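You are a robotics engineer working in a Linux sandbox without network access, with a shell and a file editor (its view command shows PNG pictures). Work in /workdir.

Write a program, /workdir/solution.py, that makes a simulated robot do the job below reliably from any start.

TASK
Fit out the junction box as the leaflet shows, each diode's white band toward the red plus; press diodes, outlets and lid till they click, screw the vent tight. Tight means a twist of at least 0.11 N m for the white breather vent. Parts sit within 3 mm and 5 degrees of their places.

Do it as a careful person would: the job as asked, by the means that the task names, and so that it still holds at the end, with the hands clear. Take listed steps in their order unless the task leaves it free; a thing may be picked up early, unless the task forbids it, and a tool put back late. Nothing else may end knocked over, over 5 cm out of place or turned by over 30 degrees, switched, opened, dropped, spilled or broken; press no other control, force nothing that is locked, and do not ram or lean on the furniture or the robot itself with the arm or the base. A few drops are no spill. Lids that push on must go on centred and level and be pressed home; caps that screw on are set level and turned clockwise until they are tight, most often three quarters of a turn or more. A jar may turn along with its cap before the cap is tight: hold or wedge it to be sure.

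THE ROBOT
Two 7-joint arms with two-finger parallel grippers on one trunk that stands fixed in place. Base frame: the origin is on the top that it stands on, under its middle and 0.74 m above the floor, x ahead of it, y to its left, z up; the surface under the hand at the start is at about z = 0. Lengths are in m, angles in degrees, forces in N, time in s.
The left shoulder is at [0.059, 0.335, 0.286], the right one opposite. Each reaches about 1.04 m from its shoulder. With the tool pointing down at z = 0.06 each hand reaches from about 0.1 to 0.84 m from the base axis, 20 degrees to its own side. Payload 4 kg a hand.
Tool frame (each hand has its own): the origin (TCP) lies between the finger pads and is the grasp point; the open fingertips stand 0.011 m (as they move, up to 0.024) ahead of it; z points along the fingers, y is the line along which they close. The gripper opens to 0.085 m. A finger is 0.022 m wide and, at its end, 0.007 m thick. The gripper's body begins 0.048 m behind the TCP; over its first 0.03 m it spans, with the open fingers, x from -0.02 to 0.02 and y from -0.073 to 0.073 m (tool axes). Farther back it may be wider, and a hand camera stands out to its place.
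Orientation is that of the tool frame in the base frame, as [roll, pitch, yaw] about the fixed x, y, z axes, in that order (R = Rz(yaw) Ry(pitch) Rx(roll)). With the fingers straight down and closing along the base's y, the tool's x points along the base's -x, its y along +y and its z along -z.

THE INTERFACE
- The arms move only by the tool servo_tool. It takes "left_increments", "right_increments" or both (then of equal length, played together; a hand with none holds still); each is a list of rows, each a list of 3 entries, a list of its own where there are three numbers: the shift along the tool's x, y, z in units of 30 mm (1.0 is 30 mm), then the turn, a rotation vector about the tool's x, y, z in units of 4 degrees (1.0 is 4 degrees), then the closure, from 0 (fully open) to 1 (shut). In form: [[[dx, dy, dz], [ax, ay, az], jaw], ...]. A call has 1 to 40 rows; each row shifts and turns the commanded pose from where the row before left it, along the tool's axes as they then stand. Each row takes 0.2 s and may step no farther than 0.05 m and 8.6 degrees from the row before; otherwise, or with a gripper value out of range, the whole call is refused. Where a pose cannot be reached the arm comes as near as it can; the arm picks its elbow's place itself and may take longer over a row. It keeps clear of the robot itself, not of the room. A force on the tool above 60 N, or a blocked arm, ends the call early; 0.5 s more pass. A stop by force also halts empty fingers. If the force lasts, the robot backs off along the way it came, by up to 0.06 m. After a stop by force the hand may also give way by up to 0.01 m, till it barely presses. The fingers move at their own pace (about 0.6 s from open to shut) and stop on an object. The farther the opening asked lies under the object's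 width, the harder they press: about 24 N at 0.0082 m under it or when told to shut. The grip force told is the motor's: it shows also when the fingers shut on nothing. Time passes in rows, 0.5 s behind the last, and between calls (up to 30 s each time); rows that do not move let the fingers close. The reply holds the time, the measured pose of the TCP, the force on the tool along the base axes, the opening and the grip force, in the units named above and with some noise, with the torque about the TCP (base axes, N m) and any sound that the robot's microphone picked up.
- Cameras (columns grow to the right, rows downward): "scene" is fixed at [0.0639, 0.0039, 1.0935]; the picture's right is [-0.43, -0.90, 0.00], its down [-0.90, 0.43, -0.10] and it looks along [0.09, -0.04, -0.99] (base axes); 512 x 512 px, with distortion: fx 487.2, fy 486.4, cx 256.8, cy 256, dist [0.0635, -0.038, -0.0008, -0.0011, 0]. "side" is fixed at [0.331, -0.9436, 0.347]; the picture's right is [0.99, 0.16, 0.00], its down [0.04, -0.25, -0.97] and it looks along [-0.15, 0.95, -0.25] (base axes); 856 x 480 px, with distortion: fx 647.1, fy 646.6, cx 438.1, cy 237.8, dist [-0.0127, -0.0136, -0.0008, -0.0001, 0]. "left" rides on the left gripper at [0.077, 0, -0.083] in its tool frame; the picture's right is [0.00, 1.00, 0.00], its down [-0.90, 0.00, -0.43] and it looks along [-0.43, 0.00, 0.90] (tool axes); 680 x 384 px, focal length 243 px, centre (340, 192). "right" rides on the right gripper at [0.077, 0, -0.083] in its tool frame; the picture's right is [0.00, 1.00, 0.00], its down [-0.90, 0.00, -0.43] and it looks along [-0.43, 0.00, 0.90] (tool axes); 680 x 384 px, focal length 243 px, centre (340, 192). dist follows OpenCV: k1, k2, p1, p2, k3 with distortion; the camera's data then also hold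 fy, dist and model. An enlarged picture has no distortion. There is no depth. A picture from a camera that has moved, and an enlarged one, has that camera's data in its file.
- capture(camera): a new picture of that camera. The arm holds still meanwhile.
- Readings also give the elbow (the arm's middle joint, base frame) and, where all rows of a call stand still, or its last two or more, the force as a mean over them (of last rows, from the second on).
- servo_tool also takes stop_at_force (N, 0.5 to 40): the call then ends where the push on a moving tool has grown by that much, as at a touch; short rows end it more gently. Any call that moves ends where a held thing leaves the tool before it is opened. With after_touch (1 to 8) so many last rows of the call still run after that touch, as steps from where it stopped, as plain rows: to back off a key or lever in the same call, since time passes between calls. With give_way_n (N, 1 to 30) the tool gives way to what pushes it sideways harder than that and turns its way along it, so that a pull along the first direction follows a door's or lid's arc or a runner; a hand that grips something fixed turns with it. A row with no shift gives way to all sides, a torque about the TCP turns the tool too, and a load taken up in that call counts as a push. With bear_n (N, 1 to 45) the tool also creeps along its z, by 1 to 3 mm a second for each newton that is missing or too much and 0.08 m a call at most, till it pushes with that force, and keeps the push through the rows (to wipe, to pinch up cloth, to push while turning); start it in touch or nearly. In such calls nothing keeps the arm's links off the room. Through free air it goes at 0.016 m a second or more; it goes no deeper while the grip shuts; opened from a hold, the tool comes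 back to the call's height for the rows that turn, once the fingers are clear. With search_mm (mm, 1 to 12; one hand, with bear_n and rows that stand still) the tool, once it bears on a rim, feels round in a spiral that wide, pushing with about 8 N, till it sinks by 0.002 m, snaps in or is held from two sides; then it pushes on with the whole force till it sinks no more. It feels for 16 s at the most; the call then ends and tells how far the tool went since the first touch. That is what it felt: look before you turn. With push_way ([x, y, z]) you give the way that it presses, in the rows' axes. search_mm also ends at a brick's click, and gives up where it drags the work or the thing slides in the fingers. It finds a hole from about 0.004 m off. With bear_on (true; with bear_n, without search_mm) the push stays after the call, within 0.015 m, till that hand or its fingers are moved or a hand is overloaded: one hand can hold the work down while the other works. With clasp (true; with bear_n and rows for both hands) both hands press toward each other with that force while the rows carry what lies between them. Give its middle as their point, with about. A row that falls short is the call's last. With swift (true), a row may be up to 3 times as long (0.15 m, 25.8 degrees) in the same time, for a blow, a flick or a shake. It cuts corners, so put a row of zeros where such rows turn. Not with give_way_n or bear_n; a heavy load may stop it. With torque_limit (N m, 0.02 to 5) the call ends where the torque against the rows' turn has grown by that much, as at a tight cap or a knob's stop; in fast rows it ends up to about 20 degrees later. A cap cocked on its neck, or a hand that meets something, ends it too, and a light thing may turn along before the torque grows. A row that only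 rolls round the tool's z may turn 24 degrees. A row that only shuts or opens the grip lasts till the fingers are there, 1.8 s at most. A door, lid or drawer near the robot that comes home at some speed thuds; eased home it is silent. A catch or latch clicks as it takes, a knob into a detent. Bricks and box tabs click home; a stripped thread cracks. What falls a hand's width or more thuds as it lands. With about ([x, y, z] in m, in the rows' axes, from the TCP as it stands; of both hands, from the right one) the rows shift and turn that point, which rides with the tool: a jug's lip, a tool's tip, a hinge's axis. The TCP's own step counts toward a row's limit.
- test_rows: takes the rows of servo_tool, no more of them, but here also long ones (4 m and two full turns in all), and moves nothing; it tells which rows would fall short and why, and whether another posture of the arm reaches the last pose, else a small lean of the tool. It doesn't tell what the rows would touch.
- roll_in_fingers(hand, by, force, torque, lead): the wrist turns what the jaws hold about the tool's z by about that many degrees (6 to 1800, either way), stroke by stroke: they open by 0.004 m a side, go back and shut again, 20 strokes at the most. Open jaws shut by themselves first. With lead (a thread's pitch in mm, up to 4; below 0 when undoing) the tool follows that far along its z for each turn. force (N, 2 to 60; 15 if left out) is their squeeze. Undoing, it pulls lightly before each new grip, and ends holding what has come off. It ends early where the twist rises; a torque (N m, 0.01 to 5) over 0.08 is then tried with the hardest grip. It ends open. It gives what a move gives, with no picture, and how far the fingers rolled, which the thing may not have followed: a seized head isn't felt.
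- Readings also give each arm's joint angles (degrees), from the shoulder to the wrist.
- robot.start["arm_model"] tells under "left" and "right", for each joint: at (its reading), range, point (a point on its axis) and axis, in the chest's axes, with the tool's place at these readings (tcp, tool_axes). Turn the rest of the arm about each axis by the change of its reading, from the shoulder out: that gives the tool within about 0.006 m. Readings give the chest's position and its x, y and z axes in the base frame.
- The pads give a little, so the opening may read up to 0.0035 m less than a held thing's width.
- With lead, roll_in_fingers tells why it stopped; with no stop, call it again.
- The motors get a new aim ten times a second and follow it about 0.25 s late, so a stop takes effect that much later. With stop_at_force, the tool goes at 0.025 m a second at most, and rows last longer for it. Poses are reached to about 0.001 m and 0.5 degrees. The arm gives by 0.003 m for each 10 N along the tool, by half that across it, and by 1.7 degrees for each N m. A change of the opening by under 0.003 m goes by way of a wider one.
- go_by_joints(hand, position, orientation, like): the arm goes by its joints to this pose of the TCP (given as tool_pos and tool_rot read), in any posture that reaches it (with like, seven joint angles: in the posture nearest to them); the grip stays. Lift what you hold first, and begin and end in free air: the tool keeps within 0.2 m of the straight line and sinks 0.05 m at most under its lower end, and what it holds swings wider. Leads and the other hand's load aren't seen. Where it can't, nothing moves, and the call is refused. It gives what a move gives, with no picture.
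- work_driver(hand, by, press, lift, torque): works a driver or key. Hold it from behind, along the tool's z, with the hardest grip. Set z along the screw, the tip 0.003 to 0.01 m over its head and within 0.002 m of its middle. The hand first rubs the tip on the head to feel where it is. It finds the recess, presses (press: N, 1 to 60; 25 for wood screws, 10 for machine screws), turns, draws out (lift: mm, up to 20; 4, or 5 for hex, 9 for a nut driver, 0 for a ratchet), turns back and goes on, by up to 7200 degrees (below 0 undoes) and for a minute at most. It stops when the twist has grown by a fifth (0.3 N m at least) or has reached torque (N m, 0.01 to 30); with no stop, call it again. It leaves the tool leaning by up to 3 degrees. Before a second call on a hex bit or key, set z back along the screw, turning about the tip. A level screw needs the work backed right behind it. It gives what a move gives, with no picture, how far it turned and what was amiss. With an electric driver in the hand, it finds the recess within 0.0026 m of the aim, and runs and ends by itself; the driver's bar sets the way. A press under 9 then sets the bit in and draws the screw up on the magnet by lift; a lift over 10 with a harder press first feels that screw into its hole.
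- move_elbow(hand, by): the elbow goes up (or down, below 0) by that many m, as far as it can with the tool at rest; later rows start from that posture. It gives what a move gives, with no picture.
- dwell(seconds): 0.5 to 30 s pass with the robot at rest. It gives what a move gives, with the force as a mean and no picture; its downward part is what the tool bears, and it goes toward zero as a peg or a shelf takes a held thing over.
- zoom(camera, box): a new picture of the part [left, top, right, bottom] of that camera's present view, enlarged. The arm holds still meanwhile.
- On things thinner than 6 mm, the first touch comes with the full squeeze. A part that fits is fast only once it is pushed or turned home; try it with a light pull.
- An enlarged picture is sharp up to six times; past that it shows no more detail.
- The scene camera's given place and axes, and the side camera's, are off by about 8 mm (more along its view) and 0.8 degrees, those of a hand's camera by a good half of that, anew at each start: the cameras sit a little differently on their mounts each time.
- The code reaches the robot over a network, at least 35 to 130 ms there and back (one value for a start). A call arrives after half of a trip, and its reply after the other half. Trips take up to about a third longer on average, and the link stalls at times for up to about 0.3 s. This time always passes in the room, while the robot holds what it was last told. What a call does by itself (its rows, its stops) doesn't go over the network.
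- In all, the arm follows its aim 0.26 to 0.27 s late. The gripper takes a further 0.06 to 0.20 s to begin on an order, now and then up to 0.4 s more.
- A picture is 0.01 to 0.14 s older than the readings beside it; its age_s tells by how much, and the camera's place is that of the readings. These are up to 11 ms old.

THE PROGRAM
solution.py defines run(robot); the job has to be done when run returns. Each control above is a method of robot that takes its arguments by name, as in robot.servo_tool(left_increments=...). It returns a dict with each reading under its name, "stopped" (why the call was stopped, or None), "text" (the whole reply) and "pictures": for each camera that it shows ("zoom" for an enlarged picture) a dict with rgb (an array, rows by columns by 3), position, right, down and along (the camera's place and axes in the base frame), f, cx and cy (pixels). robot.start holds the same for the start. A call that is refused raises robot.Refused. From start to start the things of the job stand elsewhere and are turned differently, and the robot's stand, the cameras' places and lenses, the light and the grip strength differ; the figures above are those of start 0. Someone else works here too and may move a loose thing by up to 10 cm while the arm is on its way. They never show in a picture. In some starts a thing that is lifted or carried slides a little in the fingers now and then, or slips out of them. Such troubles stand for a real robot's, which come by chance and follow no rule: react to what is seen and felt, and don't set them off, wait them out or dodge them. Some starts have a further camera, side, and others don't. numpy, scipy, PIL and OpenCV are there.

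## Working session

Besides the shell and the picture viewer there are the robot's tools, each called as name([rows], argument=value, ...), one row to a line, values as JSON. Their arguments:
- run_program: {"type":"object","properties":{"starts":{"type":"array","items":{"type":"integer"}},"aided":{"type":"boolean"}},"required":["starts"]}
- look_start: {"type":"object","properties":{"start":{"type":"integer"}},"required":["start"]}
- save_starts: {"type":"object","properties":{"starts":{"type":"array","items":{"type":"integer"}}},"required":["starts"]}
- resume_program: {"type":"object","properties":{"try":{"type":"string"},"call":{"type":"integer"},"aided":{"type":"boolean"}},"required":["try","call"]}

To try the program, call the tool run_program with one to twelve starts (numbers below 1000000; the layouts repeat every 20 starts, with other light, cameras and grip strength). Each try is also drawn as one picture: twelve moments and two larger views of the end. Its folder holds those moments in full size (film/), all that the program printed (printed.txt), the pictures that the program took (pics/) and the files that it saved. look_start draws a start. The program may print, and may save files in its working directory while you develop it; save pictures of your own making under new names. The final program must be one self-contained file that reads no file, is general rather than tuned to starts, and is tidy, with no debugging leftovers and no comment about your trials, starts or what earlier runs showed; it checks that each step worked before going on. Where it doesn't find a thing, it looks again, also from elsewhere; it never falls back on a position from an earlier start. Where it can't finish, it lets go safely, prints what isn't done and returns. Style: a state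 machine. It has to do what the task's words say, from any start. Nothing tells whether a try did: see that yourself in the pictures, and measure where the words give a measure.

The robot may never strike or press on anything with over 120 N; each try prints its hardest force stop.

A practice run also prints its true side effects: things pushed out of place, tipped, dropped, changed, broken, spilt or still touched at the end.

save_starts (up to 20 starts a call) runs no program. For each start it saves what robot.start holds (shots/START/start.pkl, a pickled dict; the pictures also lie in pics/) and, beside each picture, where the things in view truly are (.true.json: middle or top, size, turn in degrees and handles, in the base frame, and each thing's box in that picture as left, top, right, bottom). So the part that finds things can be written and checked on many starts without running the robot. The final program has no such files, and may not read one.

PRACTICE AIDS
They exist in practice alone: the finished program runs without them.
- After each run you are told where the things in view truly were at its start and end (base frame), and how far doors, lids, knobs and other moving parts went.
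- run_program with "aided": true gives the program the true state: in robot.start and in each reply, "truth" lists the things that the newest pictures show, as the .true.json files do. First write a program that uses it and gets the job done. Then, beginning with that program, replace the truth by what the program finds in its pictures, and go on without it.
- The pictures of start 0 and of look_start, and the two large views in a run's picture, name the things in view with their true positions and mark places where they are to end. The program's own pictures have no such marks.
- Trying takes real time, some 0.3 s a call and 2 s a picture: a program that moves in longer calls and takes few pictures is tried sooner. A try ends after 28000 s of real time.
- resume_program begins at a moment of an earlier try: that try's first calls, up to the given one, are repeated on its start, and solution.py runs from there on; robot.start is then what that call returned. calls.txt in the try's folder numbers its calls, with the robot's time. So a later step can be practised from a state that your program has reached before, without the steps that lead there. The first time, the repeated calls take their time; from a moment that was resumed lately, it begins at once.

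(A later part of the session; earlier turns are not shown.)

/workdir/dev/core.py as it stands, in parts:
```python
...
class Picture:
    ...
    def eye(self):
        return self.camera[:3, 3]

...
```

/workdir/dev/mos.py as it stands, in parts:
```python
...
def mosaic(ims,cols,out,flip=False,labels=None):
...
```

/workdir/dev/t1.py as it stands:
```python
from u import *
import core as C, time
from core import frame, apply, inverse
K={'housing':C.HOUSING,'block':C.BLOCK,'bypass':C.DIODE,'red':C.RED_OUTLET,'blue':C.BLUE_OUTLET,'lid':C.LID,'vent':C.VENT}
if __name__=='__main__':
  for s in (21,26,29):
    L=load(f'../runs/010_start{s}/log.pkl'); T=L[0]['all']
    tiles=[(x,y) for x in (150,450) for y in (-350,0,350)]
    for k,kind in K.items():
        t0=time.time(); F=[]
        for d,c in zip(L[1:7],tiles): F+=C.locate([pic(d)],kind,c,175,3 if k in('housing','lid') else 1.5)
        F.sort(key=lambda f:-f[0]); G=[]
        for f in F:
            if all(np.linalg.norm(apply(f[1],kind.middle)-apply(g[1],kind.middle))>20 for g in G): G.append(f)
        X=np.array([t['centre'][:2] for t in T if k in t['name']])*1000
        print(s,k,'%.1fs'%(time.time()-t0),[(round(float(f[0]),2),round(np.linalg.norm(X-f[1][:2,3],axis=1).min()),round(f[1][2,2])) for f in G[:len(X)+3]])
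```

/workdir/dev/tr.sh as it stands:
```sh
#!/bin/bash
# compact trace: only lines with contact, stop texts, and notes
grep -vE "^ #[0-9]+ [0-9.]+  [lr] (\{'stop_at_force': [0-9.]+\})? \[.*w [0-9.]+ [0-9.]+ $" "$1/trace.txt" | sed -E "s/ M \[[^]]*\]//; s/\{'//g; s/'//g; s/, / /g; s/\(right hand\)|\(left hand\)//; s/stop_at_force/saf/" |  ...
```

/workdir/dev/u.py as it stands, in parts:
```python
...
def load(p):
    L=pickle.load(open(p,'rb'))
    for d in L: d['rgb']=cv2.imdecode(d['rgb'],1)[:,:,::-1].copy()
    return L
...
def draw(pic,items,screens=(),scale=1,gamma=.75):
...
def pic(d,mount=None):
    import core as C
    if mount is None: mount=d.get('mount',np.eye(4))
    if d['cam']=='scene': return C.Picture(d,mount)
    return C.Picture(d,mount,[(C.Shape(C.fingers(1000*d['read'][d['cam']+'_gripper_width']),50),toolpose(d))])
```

```bash
cd /workdir; dev/tr.sh runs/014_start12 330 | sed -E 's/ push_way: \[[^]]*\]//' | awk '/== INSERT diode/{n++} n>=3' | awk '/^== /{p=($2=="INSERT"||$2=="PRESS"||$2=="SCREW"||$2=="CHECK")} p' ; echo; dev/tr.sh runs/014_start3 | awk '/== FIND lid/{n++} n>=1' | head -8; grep -c . runs/014_start12/trace.txt;  grep "^== " runs/014_start12/trace.txt | tail -1
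```

```text
== INSERT diode call 280 cpu 63
 #281 394.2  r saf: 4} [383.7 -106.8 53.7] F [-0.3 -0.2 1.0] w 13.8 41.6 stopped in row 5 : TOUCH
   off [-0.2 0.5 6.51 0.29 0.1 0.22]
 #282 401.0  r bear_n: 10 search_mm: 2.5} [384.0 -107.2 47.7] F [0.4 0.8 -1.7] w 13.8 41.6 left_mean force: [0.1 0.03 -0.02] | right_mean force: [-0.5 -2.06 7.5] | the right tool went since the first touch: [0.0003 -0.0003 -0.006] | heard: snap | stopped i
   off [-0.23 -0.01 0.5 0.09 0.6 1.32]
   fit diode [0.12 -0.58 0.03 -1.35 -0.15 0.27] 0.93
   off [-0.09 -0.58 0.53 -1.26 0.44 1.6]
 #284 402.3  r  [384.3 -107.0 48.9] F [-1.2 -0.1 0.5] w 21.9 0.1 left_mean force: [-0.19 0.27 -0.02] | right_mean force: [0.2 0.03 -0.34]
== PRESS diode call 285 cpu 63
 #286 405.1  r  [384.2 -106.5 73.5] F [-0.2 -0.3 -0.4] w 0.1 32.7 left_mean force: [0.08 0.17 -0.2] | right_mean force: [0.12 -0.04 -0.27]
 #288 409.0  r saf: 4} [383.4 -106.9 56.4] F [0.0 -0.6 1.5] w 0.1 32.7 stopped in row 11 : TOUCH
 #289 411.2  r bear_n: 12} [383.8 -107.0 55.7] F [-3.0 -1.4 11.1] w 0.1 31.7 left_mean force: [0.21 0.22 0.06] | right_mean force: [-2.99 -1.69 11.42]
 #290 413.4  r bear_n: 20} [383.8 -107.0 55.6] F [-3.8 -2.2 19.0] w 0.1 32.0 left_mean force: [-0.18 0.17 -0.2] | right_mean force: [-4.28 -2.97 19.02]
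 #291 415.6  r bear_n: 30} [383.8 -107.0 55.5] F [-6.9 -4.2 29.8] w 0.1 31.4 left_mean force: [-0.21 -0.04 0.05] | right_mean force: [-6.36 -4.43 29.45]
 #292 417.8  r bear_n: 42} [383.8 -107.1 55.4] F [-8.5 -6.9 41.4] w 0.1 31.8 left_mean force: [0.17 -0.05 0.02] | right_mean force: [-8.58 -6.53 40.63]
 #294 420.8  r  [383.9 -106.3 70.6] F [-1.1 -0.2 -0.7] w 60.2 0.0 left_mean force: [-0.19 -0.02 0.32] | right_mean force: [-0.03 0.31 0.27]
== CHECK diode call 294 cpu 63
   fit diode [0.27 0.31 -0.83 0.66 0.34 -0.01] 0.89
== INSERT red outlet call 316 cpu 67
 #317 444.5  r saf: 4} [310.7 -40.3 63.5] F [-0.2 -0.3 0.9] w 18.0 42.0 stopped in row 5 : TOUCH
   off [0.97 0.14 19.16 0.42 -0.06 0.01]
 #318 447.6  r bear_n: 10 search_mm: 2.5} [308.8 -41.2 43.3] F [-0.5 -1.9 0.2] w 18.0 41.5 left_mean force: [0.02 -0.03 -0.01] | right_mean force: [-1.68 -0.08 3.77] | the right tool went since the first touch: [-0.0008 -0.0008 -0.0186] | heard: snap | st
   off [-0.73 -0.96 -0.89 0.02 -0.46 0.01]
   fit red outlet [0.36 -0.05 0.37 -0.05 -0.6 0.08] 0.95
   off [-0.38 -1.0 -0.52 -0.03 -1.06 0.09]
 #320 448.9  r  [308.7 -41.1 43.2] F [-0.6 -0.3 0.2] w 26.3 0.1 left_mean force: [-0.19 -0.09 -0.28] | right_mean force: [-0.2 -0.16 0.5]
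== PRESS red outlet call 321 cpu 67
 #322 451.7  r  [308.6 -40.9 67.9] F [0.2 -0.1 0.2] w 0.0 31.7 left_mean force: [-0.08 0.09 -0.03] | right_mean force: [-0.11 -0.23 0.0]
 #324 455.4  r saf: 4} [330.3 -40.8 59.6] F [0.7 -0.3 1.7] w 0.0 32.0 stopped in row 6 : TOUCH
 #325 457.6  r bear_n: 12} [330.5 -40.4 59.4] F [-1.4 -2.0 12.7] w 0.0 32.1 left_mean force: [0.12 0.14 -0.05] | right_mean force: [-1.92 -2.36 11.83]
 #326 459.8  r bear_n: 20} [330.2 -40.3 59.2] F [-3.8 -2.2 21.4] w 0.0 31.5 left_mean force: [0.22 -0.18 0.01] | right_mean force: [-3.44 -2.86 19.41]
 #327 462.0  r bear_n: 30} [330.2 -40.1 59.1] F [-4.8 -4.9 31.5] w 0.0 31.7 left_mean force: [-0.15 0.05 -0.23] | right_mean force: [-5.23 -4.17 29.45]
 #328 464.2  r bear_n: 42} [330.2 -40.1 59.0] F [-6.6 -6.2 40.2] w 0.0 31.8 left_mean force: [-0.07 -0.06 0.06] | right_mean force: [-7.22 -6.23 41.02]
 #330 467.4  r  [330.6 -41.4 74.0] F [0.0 -0.1 -0.1] w 60.7 0.1 left_mean force: [0.08 -0.06 0.14] | right_mean force: [0.09 -0.03 0.11]
== CHECK red outlet call 330 cpu 67
   fit red outlet [-0.2 -0.58 -0.62 0.1 -0.97 -0.2] 0.97
== INSERT blue outlet call 355 cpu 72
 #356 503.2  r saf: 4} [309.1 -119.0 44.2] F [-0.6 -1.0 0.6] w 18.0 41.9 heard: snap | stopped in row 18 : TOUCH
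   off [0.07 -0.08 -0.21 -0.24 -0.07 -0.04]
   fit blue outlet [-0.13 -0.23 0.33 0.03 -0.73 0.35] 0.81
   off [-0.06 -0.31 0.12 -0.22 -0.8 0.31]
 #358 504.7  r  [309.1 -119.0 44.1] F [-0.1 -0.4 0.8] w 26.4 0.1 left_mean force: [0.07 0.03 -0.1] | right_mean force: [-0.22 -0.11 0.03]
== PRESS blue outlet call 359 cpu 72
 #360 507.4  r  [308.5 -119.3 68.9] F [0.4 0.2 -0.4] w 0.2 31.0 left_mean force: [-0.02 -0.09 -0.02] | right_mean force: [-0.14 -0.12 -0.04]
 #362 511.2  r saf: 4} [330.2 -118.6 59.6] F [0.2 0.6 0.7] w 0.2 31.7 stopped in row 7 : TOUCH
 #363 513.4  r bear_n: 12} [330.4 -118.4 59.4] F [-1.5 -0.9 9.8] w 0.2 32.4 left_mean force: [-0.03 -0.06 0.1] | right_mean force: [-1.9 -1.49 11.2]
 #364 515.6  r bear_n: 20} [331.1 -118.2 59.1] F [-3.8 -2.3 21.3] w 0.2 31.6 left_mean force: [0.23 0.08 0.0] | right_mean force: [-2.94 -2.23 19.69]
 #365 517.8  r bear_n: 30} [331.2 -118.1 59.0] F [-3.1 -2.5 30.7] w 0.2 31.6 left_mean force: [-0.02 0.04 0.15] | right_mean force: [-3.73 -3.01 29.24]
 #366 520.0  r bear_n: 42} [331.2 -118.1 58.8] F [-6.0 -4.3 42.6] w 0.2 31.5 left_mean force: [-0.12 0.28 -0.05] | right_mean force: [-5.81 -4.17 41.4]
 #368 523.0  r  [329.6 -118.2 76.4] F [0.7 0.3 -0.1] w 60.3 0.0 left_mean force: [-0.16 -0.07 0.1] | right_mean force: [-0.11 -0.06 0.13]
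== CHECK blue outlet call 368 cpu 72
   fit blue outlet [-0.12 0.23 -0.12 -0.09 -0.87 -0.18] 0.88
== INSERT lid call 391 cpu 75
 #392 550.0  r saf: 4} [377.2 -79.4 69.2] F [-1.0 1.2 -0.3] w 22.8 41.9 stopped in row 6 : TOUCH
   off [0.62 -0.3 4.38 -0.13 -0.17 -0.05]
 #393 567.4  r bear_n: 10 search_mm: 2.5} [377.8 -80.8 66.1] F [-0.5 1.4 7.2] w 22.8 41.5 left_mean force: [0.02 0.01 0.02] | right_mean force: [1.3 0.41 6.91] | the right tool went since the first touch: [0.0003 -0.001 -0.0001]
   off [-0.22 0.99 1.29 -0.32 0.23 -1.45]
 #394 570.0  r bear_n: 8} [377.9 -81.1 66.1] F [0.6 1.6 7.6] w 22.8 41.3 left_mean force: [-0.13 0.02 -0.13] | right_mean force: [-0.64 2.09 7.28]
   fit lid [0.06 0.34 0.05 -0.0 -0.18 0.51] 0.8
   off [-0.26 1.69 1.33 -0.23 0.05 -0.34]
 #396 572.0  r  [377.7 -81.1 66.2] F [-0.9 0.1 0.0] w 31.4 0.1 left_mean force: [-0.13 -0.2 0.04] | right_mean force: [0.21 -0.03 0.22]
== PRESS lid call 397 cpu 75
 #398 574.8  r  [375.6 -83.2 85.8] F [-0.4 0.0 0.4] w 0.0 31.8 left_mean force: [-0.22 0.08 0.17] | right_mean force: [0.11 -0.19 0.11]
 #400 577.8  r saf: 4} [378.2 -79.1 77.2] F [0.8 0.3 0.6] w 0.0 31.9 stopped in row 7 : TOUCH
 #401 580.0  r bear_n: 12} [378.4 -78.7 76.9] F [-2.7 -1.9 13.2] w 0.0 32.0 left_mean force: [0.01 -0.08 -0.13] | right_mean force: [-2.13 -1.67 11.68]
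 #402 582.2  r bear_n: 20} [378.8 -78.4 75.9] F [-3.5 -3.5 20.7] w 0.0 32.1 left_mean force: [-0.02 0.09 0.04] | right_mean force: [-3.69 -2.7 19.11] | heard: snap
 #403 584.4  r bear_n: 30} [379.2 -78.2 75.8] F [-4.1 -2.9 28.5] w 0.0 32.2 left_mean force: [-0.17 -0.06 0.01] | right_mean force: [-5.51 -3.2 29.04]
 #404 586.6  r bear_n: 42} [379.2 -77.9 75.8] F [-6.4 -5.0 42.3] w 0.0 31.9 left_mean force: [0.08 -0.13 -0.12] | right_mean force: [-6.78 -5.08 41.0]
 #406 589.6  r  [378.9 -79.3 90.0] F [0.6 0.3 0.1] w 60.5 0.0 left_mean force: [0.07 0.05 -0.02] | right_mean force: [-0.1 0.1 -0.08]
== CHECK lid call 406 cpu 75
   fit lid [-0.76 0.25 0.49 -0.23 -0.0 0.09] 0.85
== INSERT vent call 428 cpu 78
 #429 610.5  r saf: 4} [377.4 -80.6 83.2] F [-0.6 -0.8 -0.1] w 21.7 41.7 stopped in row 6 : TOUCH
   off [-0.14 -0.16 5.29 0.33 -0.05 -0.15]
 #430 627.7  r bear_n: 10 search_mm: 2.5} [376.9 -81.1 82.9] F [-3.1 -0.2 9.2] w 21.7 42.4 left_mean force: [0.0 0.01 0.01] | right_mean force: [0.67 -0.22 8.03] | the right tool went since the first touch: [-0.0003 -0.0005 -0.0001]
   off [-0.06 -0.86 4.99 0.17 0.43 -0.55]
 #431 630.3  r bear_n: 8} [377.1 -81.1 82.9] F [-2.1 0.2 9.5] w 21.7 42.0 left_mean force: [0.05 0.12 -0.26] | right_mean force: [-2.17 0.03 8.2]
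   fit vent [0.01 -0.05 -0.0 0.34 -0.16 -0.13] 0.86
== SCREW vent call 432 cpu 78
 #433 692.7 roll_in_fingers r by: 1080 force: 15 torque: 0.16 lead: 1.5} [378.0 -80.4 80.3] F [0.7 -0.2 0.0] w 32.1 0.1 left_mean force: [-0.07 -0.05 -0.15] | right_mean force: [-0.06 -0.1 -0.59] | fingers rolled: 940.0 | strokes: 6
 #434 694.2  r  [378.1 -80.5 80.3] F [-0.2 -0.5 1.0] w 29.8 0.1 left_mean force: [0.06 0.01 -0.15] | right_mean force: [0.15 0.04 0.14]
== CHECK vent call 435 cpu 78
   fit vent [-0.07 -0.17 1.24 -0.47 -0.38 -0.66] 0.94

== FIND lid call 372 cpu 62
 #374 529.4  l  [192.1 649.8 229.2] F [-0.5 -0.2 -1.0] w 60.6 0.0 left_mean force: [-0.35 0.88 -0.22] | right_mean force: [0.14 0.08 0.03]
 #376 533.6  r  [482.4 -227.3 99.4] F [0.2 -0.7 -0.3] w 84.7 0.1 left_mean force: [-0.04 0.05 0.11] | right_mean force: [0.67 0.56 -0.06]
 #379 536.0  r  [354.1 -229.1 101.1] F [0.3 -0.4 -0.4] w 84.7 0.1 left_mean force: [-0.22 0.43 -0.33] | right_mean force: [-0.33 0.05 0.05]
   locate lid [(0.16 [431.0 -279.7 -0.0] [-0.0 -0.0 1.0])]
 #382 540.9  r  [189.1 -649.2 226.2] F [0.0 0.1 -0.3] w 84.7 0.0 left_mean force: [0.13 -0.01 -0.07] | right_mean force: [-0.13 -0.24 0.42]
 #393 550.4  r  [325.3 129.5 202.7] F [0.2 0.3 0.4] w 84.7 0.1 left_mean force: [0.07 0.12 0.07] | right_mean force: [0.44 0.58 -0.31]
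 #396 553.3  r  [300.3 -57.9 98.6] F [0.4 0.5 0.0] w 84.7 0.1 left_mean force: [-0.07 0.13 -0.43] | right_mean force: [0.34 -0.15 -0.46]
469
== FINISH  call 436 cpu 78
```

```bash
cd /workdir; sed -i 's/s\/ M \\\[\[^\]\]\*\\\]\/\/;/s\/ M \\[[^]]*\\]\/\/; s\/(left|right)_mean force: \\[[^]]*\\]( \\| )?\/\/g; s\/, .push_way.: \\[[^]]*\\]\/\/;/' dev/tr.sh; dev/tr.sh runs/014_start12 700 | grep -E "^ #(282|433) "; dev/tr.sh runs/014_start12 | awk '/^== /{p=($2=="INSERT")} p' | grep -E "off|==|search" | head -24 | cut -c1-150; echo ---3; dev/tr.sh runs/014_start3 260 | awk '/^== /{p=($2=="INSERT"||$2=="CHECK"||$2=="RECOVER"||$2=="SET_DOWN")} p' | grep -v "^ #.*saf.*TOUCH" | head -70
cat > dev/show.py <<'P'
import sys
from t1 import *
KN={k.name:k for k in K.values()}
def shown(d,crop=True):
    p=pic(d)
    if 'camera' in d: p.given=d['camera']; p.mount=np.eye(4)
    im=draw(p,[(KN[n].shape,q) for n,q in d.get('fits',[]) if n in KN]); return im[:,110:570] if crop else im
if __name__=='__main__':
    L=load(f'../runs/{sys.argv[1]}/log.pkl'); R=[tuple(map(int,a.split('-'))) for a in sys.argv[2:]]
    D=[d for d in L if d['cam']!='scene' and any(r[0]<=d['n']<=r[-1] for r in R)][:12]
    mosaic([cv2.resize(shown(d),None,fx=.83,fy=.83,interpolation=cv2.INTER_AREA) for d in D],4,'../view/a.png',labels=[f"{d['n']} {d['tag']}" for d in D])
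P
```

```text
 #282 401.0  r bear_n: 10 search_mm: 2.5} [384.0 -107.2 47.7] F [0.4 0.8 -1.7] w 13.8 41.6 the right tool went since the first touch: [0.0003 -0.0003 -0.006] | heard: snap | stopped in row 5 : it sank and bears again or is held from two sides; the commanded pose is now the measured one
 #433 692.7 roll_in_fingers r by: 1080 force: 15 torque: 0.16 lead: 1.5} [378.0 -80.4 80.3] F [0.7 -0.2 0.0] w 32.1 0.1 fingers rolled: 940.0 | strokes: 6
== INSERT terminal block call 61 cpu 26
   off [0.61 -0.65 -0.01 0.07 0.2 -0.19]
   off [0.6 -0.71 -0.06 -0.27 0.2 -0.16]
== INSERT terminal block call 91 cpu 29
   off [0.11 -1.95 7.01 0.07 -0.07 0.3]
 #93 139.5  l bear_n: 10 search_mm: 2.5} [384.9 -66.6 34.6] F [-1.1 0.3 -0.2] w 39.9 41.2 the left tool went since the first touch: [0.0005 -0.0004 -0
   off [-0.59 -1.19 -0.09 -0.03 -0.07 0.4]
   off [-0.58 -1.36 -0.18 -0.43 -0.1 0.43]
== INSERT terminal block call 120 cpu 32
   off [0.12 0.24 -0.05 0.14 -0.07 0.03]
   off [0.1 0.37 -0.15 0.4 -0.03 0.04]
== INSERT terminal block call 178 cpu 48
   off [-0.16 0.06 0.17 0.23 -0.18 -0.19]
   off [-0.17 0.04 0.09 0.48 -0.17 -0.12]
== INSERT diode call 205 cpu 53
   off [-0.41 0.13 5.99 -0.03 0.24 -0.04]
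 #207 294.0  r bear_n: 10 search_mm: 2.5} [384.6 -51.4 45.7] F [-1.3 0.2 0.0] w 13.8 42.2 the right tool went since the first touch: [-0.0001 0.0003 -
   off [-0.28 0.83 0.08 0.17 0.04 0.66]
   off [-0.24 0.91 -0.0 0.28 -0.18 0.45]
== INSERT diode call 242 cpu 57
   off [-0.5 0.28 5.87 -0.09 0.65 0.27]
 #244 343.7  r bear_n: 10 search_mm: 2.5} [384.8 -79.1 46.5] F [-2.0 -0.2 0.2] w 14.0 41.8 the right tool went since the first touch: [-0.0005 -0.0001
   off [-0.45 0.11 0.16 -0.19 0.05 0.47]
   off [-0.4 0.46 0.04 1.24 -0.08 0.23]
---3
== INSERT terminal block call 61 cpu 26
   off [0.78 -0.29 -0.19 -0.27 -0.16 -0.2]
   fit terminal block [0.0 0.02 -0.01 0.18 -0.01 -0.07] 0.98
   off [0.78 -0.27 -0.19 -0.09 -0.17 -0.27]
 #64 97.2  r  [383.4 -40.9 34.5] F [0.3 0.3 0.3] w 47.6 0.0 
== CHECK terminal block call 65 cpu 26
   fit terminal block [0.62 -0.53 -0.24 0.06 0.26 -0.13] 0.97
== INSERT terminal block call 88 cpu 29
   off [0.36 -0.37 -0.08 0.09 -0.01 0.07]
   fit terminal block [-0.0 0.01 -0.03 -0.08 0.01 0.02] 0.97
   off [0.36 -0.36 -0.1 0.0 0.0 0.09]
 #91 125.2  r  [383.2 -65.9 34.3] F [0.3 -0.3 0.2] w 47.7 0.0 
== CHECK terminal block call 92 cpu 29
   fit terminal block [0.41 -0.15 -0.03 -0.08 0.12 0.09] 0.96
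== INSERT terminal block call 117 cpu 33
   off [-0.28 0.11 -0.16 0.22 0.16 0.1]
   fit terminal block [-0.0 0.0 -0.01 0.16 0.01 0.05] 0.96
   off [-0.28 0.11 -0.18 0.38 0.16 0.15]
 #120 159.7  r  [383.2 -91.9 34.0] F [0.0 -0.2 0.0] w 47.7 0.2 
== CHECK terminal block call 121 cpu 33
   fit terminal block [-0.17 0.19 -0.16 0.08 -0.12 0.13] 0.97
== INSERT terminal block call 144 cpu 37
   off [0.56 -0.64 -0.11 0.06 -0.09 0.08]
   fit terminal block [-0.0 0.0 -0.0 0.0 0.0 0.0] 0.0
!! SETBACK the terminal block is not where it should be
== RECOVER terminal block call 146 cpu 37
== SET_DOWN terminal block call 147 cpu 37
 #149 199.5  r  [303.3 -267.6 56.3] F [-1.0 -0.5 0.1] w 40.3 25.8 
   fit terminal block [-0.02 -0.01 -0.03 0.04 -0.01 0.05] 0.97
 #153 205.1  r  [302.9 -269.2 26.3] F [-0.1 0.5 0.4] w 47.5 0.1 
== INSERT terminal block call 175 cpu 39
   off [0.43 0.04 -0.07 -0.0 -0.0 0.15]
   fit terminal block [0.01 0.08 -0.01 0.24 -0.05 0.04] 0.98
   off [0.44 0.11 -0.09 0.24 -0.06 0.19]
 #178 238.5  r  [383.4 -115.6 36.4] F [0.0 -0.4 -0.1] w 47.3 0.0 
== CHECK terminal block call 179 cpu 39
   fit terminal block [0.48 -0.01 0.05 -0.03 0.1 0.27] 0.95
== INSERT diode call 202 cpu 43
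   off [-0.06 -0.6 6.37 -0.03 -0.03 -0.12]
 #204 272.6  r bear_n: 10 search_mm: 2.5} [384.2 -54.6 49.2] F [0.5 -0.2 1.3] w 13.8 26.0 the right tool went since the first touch: [-0.0001 0.0001 -0.0052] | heard: snap | stopped in row 5 : it sank and bears again or is held from two sides; the commanded po
   off [-0.06 -0.06 -0.03 -0.13 -0.03 -0.12]
   fit diode [0.11 0.3 -0.07 1.34 -0.33 -0.23] 0.95
   off [0.05 0.24 -0.1 1.21 -0.36 -0.34]
 #206 274.0  r  [384.2 -54.6 49.2] F [0.4 0.5 0.3] w 22.4 0.0 
== CHECK diode call 216 cpu 43
   fit diode [0.44 0.59 -0.26 0.81 0.07 -0.01] 0.93
== INSERT diode call 240 cpu 48
   off [0.17 0.56 5.28 -0.07 -0.49 0.02]
 #242 327.2  r bear_n: 10 search_mm: 2.5} [383.9 -78.8 46.2] F [-0.5 -0.4 0.7] w 14.1 26.1 the right tool went since the first touch: [0.0002 -0.0001 -0.004] | heard: snap | stopped in row 5 : it sank and bears again or is held from two sides; the commanded po
   off [0.55 0.56 -0.22 -0.07 -0.29 0.03]
   fit diode [-0.02 -0.17 0.0 -0.09 0.08 -0.12] 0.93
   off [0.53 0.39 -0.22 -0.16 -0.21 -0.1]
 #244 328.6  r  [383.9 -78.8 46.1] F [0.5 0.0 0.7] w 22.4 0.1 
== CHECK diode call 254 cpu 48
   fit diode [0.12 -0.57 3.05 -7.28 0.68 -0.04] 0.92
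== INSERT diode call 279 cpu 53
   off [0.17 -0.92 6.13 -0.32 0.29 0.24]
 #281 379.4  r bear_n: 10 search_mm: 2.5} [383.6 -105.3 47.4] F [-0.6 0.4 0.3] w 14.1 25.8 the right tool went since the first touch: [-0.0001 -0.0004 -0.0044] | heard: snap | stopped in row 5 : it sank and bears again or is held from two sides; the commanded 
   off [-0.07 -0.85 -0.07 -0.22 0.19 0.25]
   fit diode [0.07 0.34 -0.02 1.19 -0.14 -0.28] 0.87
   off [0.0 -0.52 -0.08 0.97 0.04 -0.04]
 #283 380.9  r  [383.6 -105.2 47.3] F [0.1 -0.4 0.0] w 22.1 0.1 
== CHECK diode call 293 cpu 54
   fit diode [0.18 0.14 -0.17 0.7 0.65 -0.06] 0.94
== INSERT red outlet call 318 cpu 58
   off [-0.26 -0.31 -0.76 0.09 -0.24 0.2]
   fit red outlet [0.09 -0.0 0.15 0.02 -0.23 0.09] 0.9
   off [-0.17 -0.31 -0.6 0.1 -0.47 0.29]
 #321 432.8  r  [309.1 -41.0 43.3] F [-0.5 0.7 -0.3] w 25.6 0.1 
== CHECK red outlet call 331 cpu 58
```

```bash
cd /workdir; dev/tr.sh runs/014_start12 170 | awk '/== PICK/{n++} n==2' | head -26; grep -E "^ #43[23]" runs/014_start12/trace.txt; sed -n '433,435p' runs/014_start12/calls.txt; cd dev; OMP_NUM_THREADS=1 python3 show.py 014_start3 135-146 243 255 377-380 331
```

```text
== PICK terminal block call 74 cpu 28
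 #76 117.0  l  [500.1 167.5 77.9] F [-0.7 0.1 0.9] w 52.3 0.0 
   fit terminal block [0.38 0.0 -0.07 0.4 0.05 0.19] 0.82
   fit terminal block [0.02 -0.14 -0.07 0.2 0.15 -0.07] 0.88
   fit terminal block [-0.21 0.1 0.01 0.15 0.14 -0.11] 0.88
 #82 122.8  l  [499.9 167.7 24.6] F [0.3 -0.2 -0.2] w 39.9 41.8 
   fit terminal block [0.2 0.03 -0.08 0.22 -0.01 0.01] 0.94
   grip left 40 52 0.0 None
== CARRY terminal block call 84 cpu 29
 #86 131.1  l  [386.0 -67.9 71.0] F [-0.9 0.1 -1.0] w 39.9 42.0 
   fit terminal block [0.05 -0.11 -0.01 -0.51 -0.08 0.03] 0.96
   fit housing [-0.41 0.12 0.0 0.0 0.0 -0.26] 0.85
   off [0.8 0.6 8.91 0.17 -0.07 -0.2]
   off [0.1 0.55 8.71 0.07 -0.07 -0.2]
   off [0.21 -0.45 8.61 0.07 -0.07 0.3]
== INSERT terminal block call 91 cpu 29
 #92 136.7  l saf: 4} [384.2 -65.8 41.7] F [0.2 -0.1 0.9] w 39.9 41.5 stopped in row 4 : TOUCH
   off [0.11 -1.95 7.01 0.07 -0.07 0.3]
 #93 139.5  l bear_n: 10 search_mm: 2.5} [384.9 -66.6 34.6] F [-1.1 0.3 -0.2] w 39.9 41.2 the left tool went since the first touch: [0.0005 -0.0004 -0.0069] | stopped in 
   off [-0.59 -1.19 -0.09 -0.03 -0.07 0.4]
   fit terminal block [0.0 -0.17 -0.09 -0.4 -0.03 0.03] 0.97
   off [-0.58 -1.36 -0.18 -0.43 -0.1 0.43]
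 #95 141.1  l  [384.8 -66.6 34.5] F [0.0 -0.7 -0.1] w 48.9 0.2 
== CHECK terminal block call 96 cpu 29
   fit terminal block [-0.49 -0.9 0.31 0.52 -0.15 0.44] 0.98
== FIND terminal block call 97 cpu 29
 #433 692.7 roll_in_fingers r {'by': 1080, 'force': 15, 'torque': 0.16, 'lead': 1.5} [378.0, -80.4, 80.3] F [0.7, -0.2, 0.0] M [0.01, -0.01, -0.01] w 32.1 0.1 left_mean force: [-0.07, -0.05, -0.15] | right_mean force: [-0.06, -0.1, -0.59] | fingers rolled: 940.0 | strokes: 6
433 692.7 s roll_in_fingers
434 694.2 s servo_tool
435 695.6 s servo_tool
```

View /workdir/view/a.png

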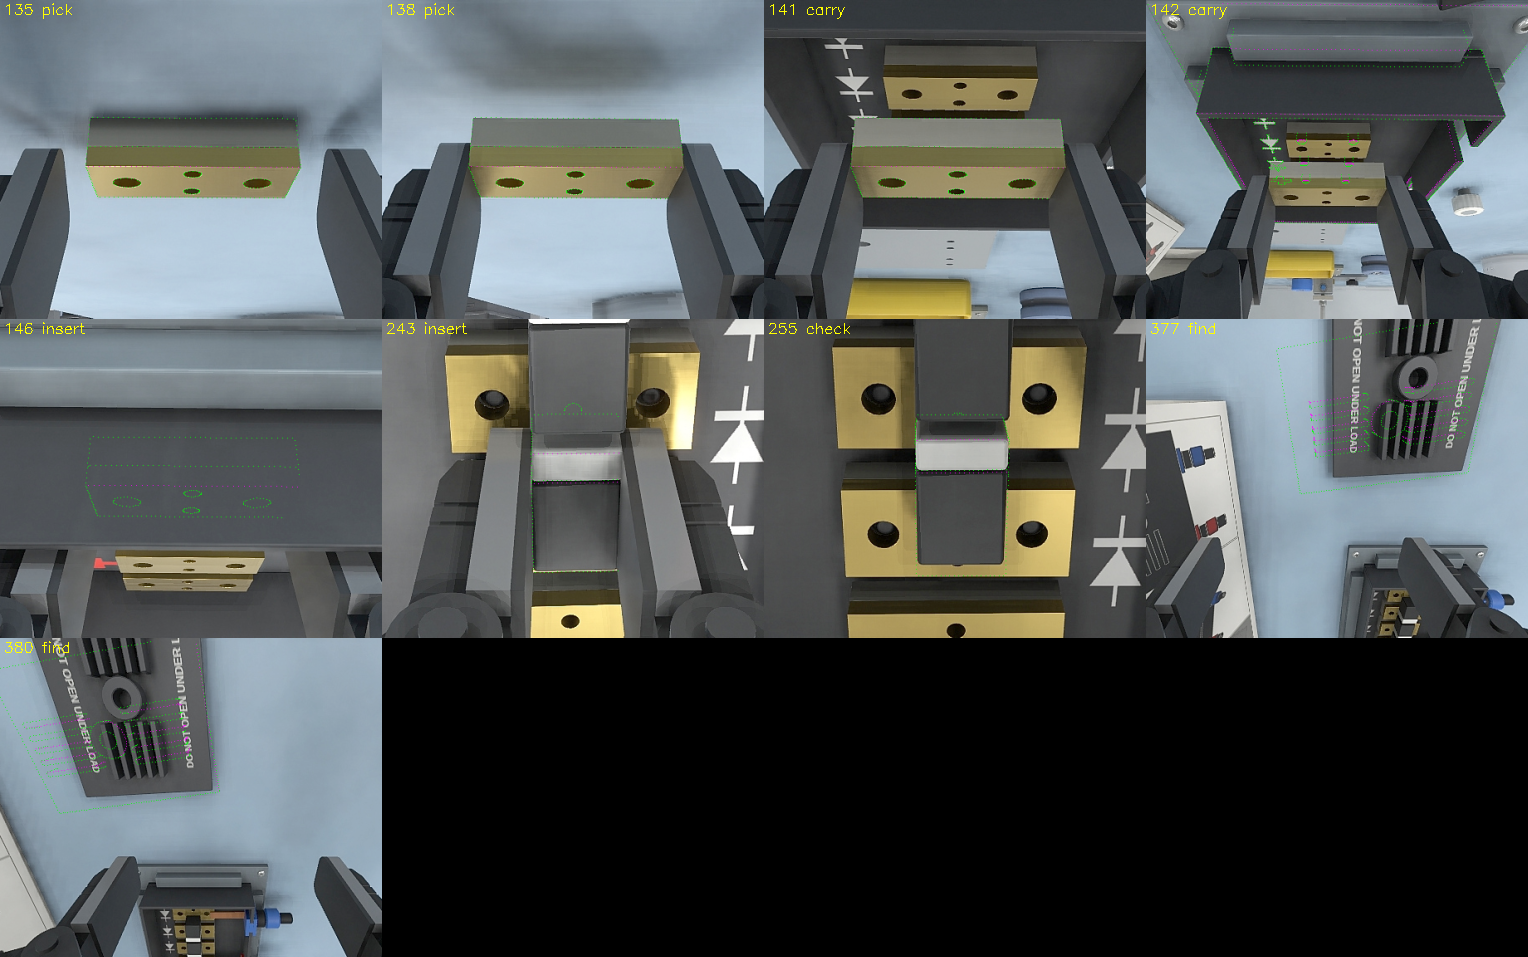

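```bash
cd /workdir; grep -h "short" runs/014_start3/trace.txt runs/014_start12/trace.txt | cut -c1-420 | head -5; grep -B4 -m1 "no way there" runs/014_start3/trace.txt | cut -c1-120;  grep -c go_by_joints runs/014_*/trace.txt; python3 -c "
import cv2
im=cv2.imread('runs/014_start12/film.png'); print(im.shape); h=im.shape[0]; cv2.imwrite('view/a.png',im[int(h*.52):])"
```

```text
 #556 right hand would fall short: row 15, 16, 17, 18, 19 (row 15: joint 1, 3 at its end (1 is at the shoulder); short by 0.02 m and 6.0 degrees; another posture of the arm reaches the last pose) [-38.6, 10.8, 34.6, 111.1, -6.8, 60.2, 29.4] [166.9, -45.0, -79.5, 108.8, -44.3, 83.9, -54.5]
 #568 right hand would fall short: row 12, 13, 14, 15, 16, 17, 18, 19, 20, 21, 22, 23, 24, 25 (row 12: joint 1, 3 at its end (1 is at the shoulder); short by 0.018 m and 3.0 degrees; another posture of the arm reaches the last pose) [-38.6, 10.7, 34.6, 111.1, -6.8, 60.2, 29.4] [166.9, -45.0, -79.5, 108.8, -44.3, 83.9, -54.5]
 #580 right hand would fall short: row 12, 13, 14, 15, 16, 17, 18, 19, 20, 21, 22, 23, 24, 25 (row 12: joint 1, 3 at its end (1 is at the shoulder); short by 0.018 m and 3.0 degrees; another posture of the arm reaches the last pose) [-38.6, 10.7, 34.6, 111.1, -6.8, 60.2, 29.4] [166.9, -45.0, -79.5, 108.8, -44.3, 83.9, -54.5]
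 #592 right hand would fall short: row 12, 13, 14, 15, 16, 17, 18, 19, 20, 21, 22, 23, 24, 25 (row 12: joint 1, 3 at its end (1 is at the shoulder); short by 0.018 m and 3.0 degrees; another posture of the arm reaches the last pose) [-38.6, 10.7, 34.6, 111.1, -6.8, 60.2, 29.4] [166.9, -45.0, -79.5, 108.8, -44.3, 83.9, -54.5]
 #604 right hand would fall short: row 12, 13, 14, 15, 16, 17, 18, 19, 20, 21, 22, 23, 24, 25 (row 12: joint 1, 3 at its end (1 is at the shoulder); short by 0.018 m and 3.0 degrees; another posture of the arm reaches the last pose) [-38.6, 10.7, 34.6, 111.1, -6.8, 60.2, 29.4] [166.9, -45.0, -79.5, 108.8, -44.3, 83.9, -54.5]
 #552 768.5  l  [269.3, 165.1, 201.4] F [-0.5, -0.3, 0.3] M [-0.01, 0.0, -0.03] w 85.1 0.0 left_mean force: [0.26, 0.94,
 #555 773.5  l  [190.3, 649.3, 231.9] F [0.6, 0.1, 0.2] M [0.02, -0.01, -0.06] w 85.1 0.1 left_mean force: [0.04, 0.92, 
 #556 right hand would fall short: row 15, 16, 17, 18, 19 (row 15: joint 1, 3 at its end (1 is at the shoulder); short b
 #557 774.7  r  [187.6, -650.0, 231.6] F [-0.5, -0.3, -0.4] M [-0.03, -0.01, 0.0] w 84.7 0.0 left_mean force: [0.05, 0.1
!! SETBACK it found no way there; nothing moved
runs/014_start12/trace.txt:0
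runs/014_start3/trace.txt:0
(1000, 1280, 3)
```

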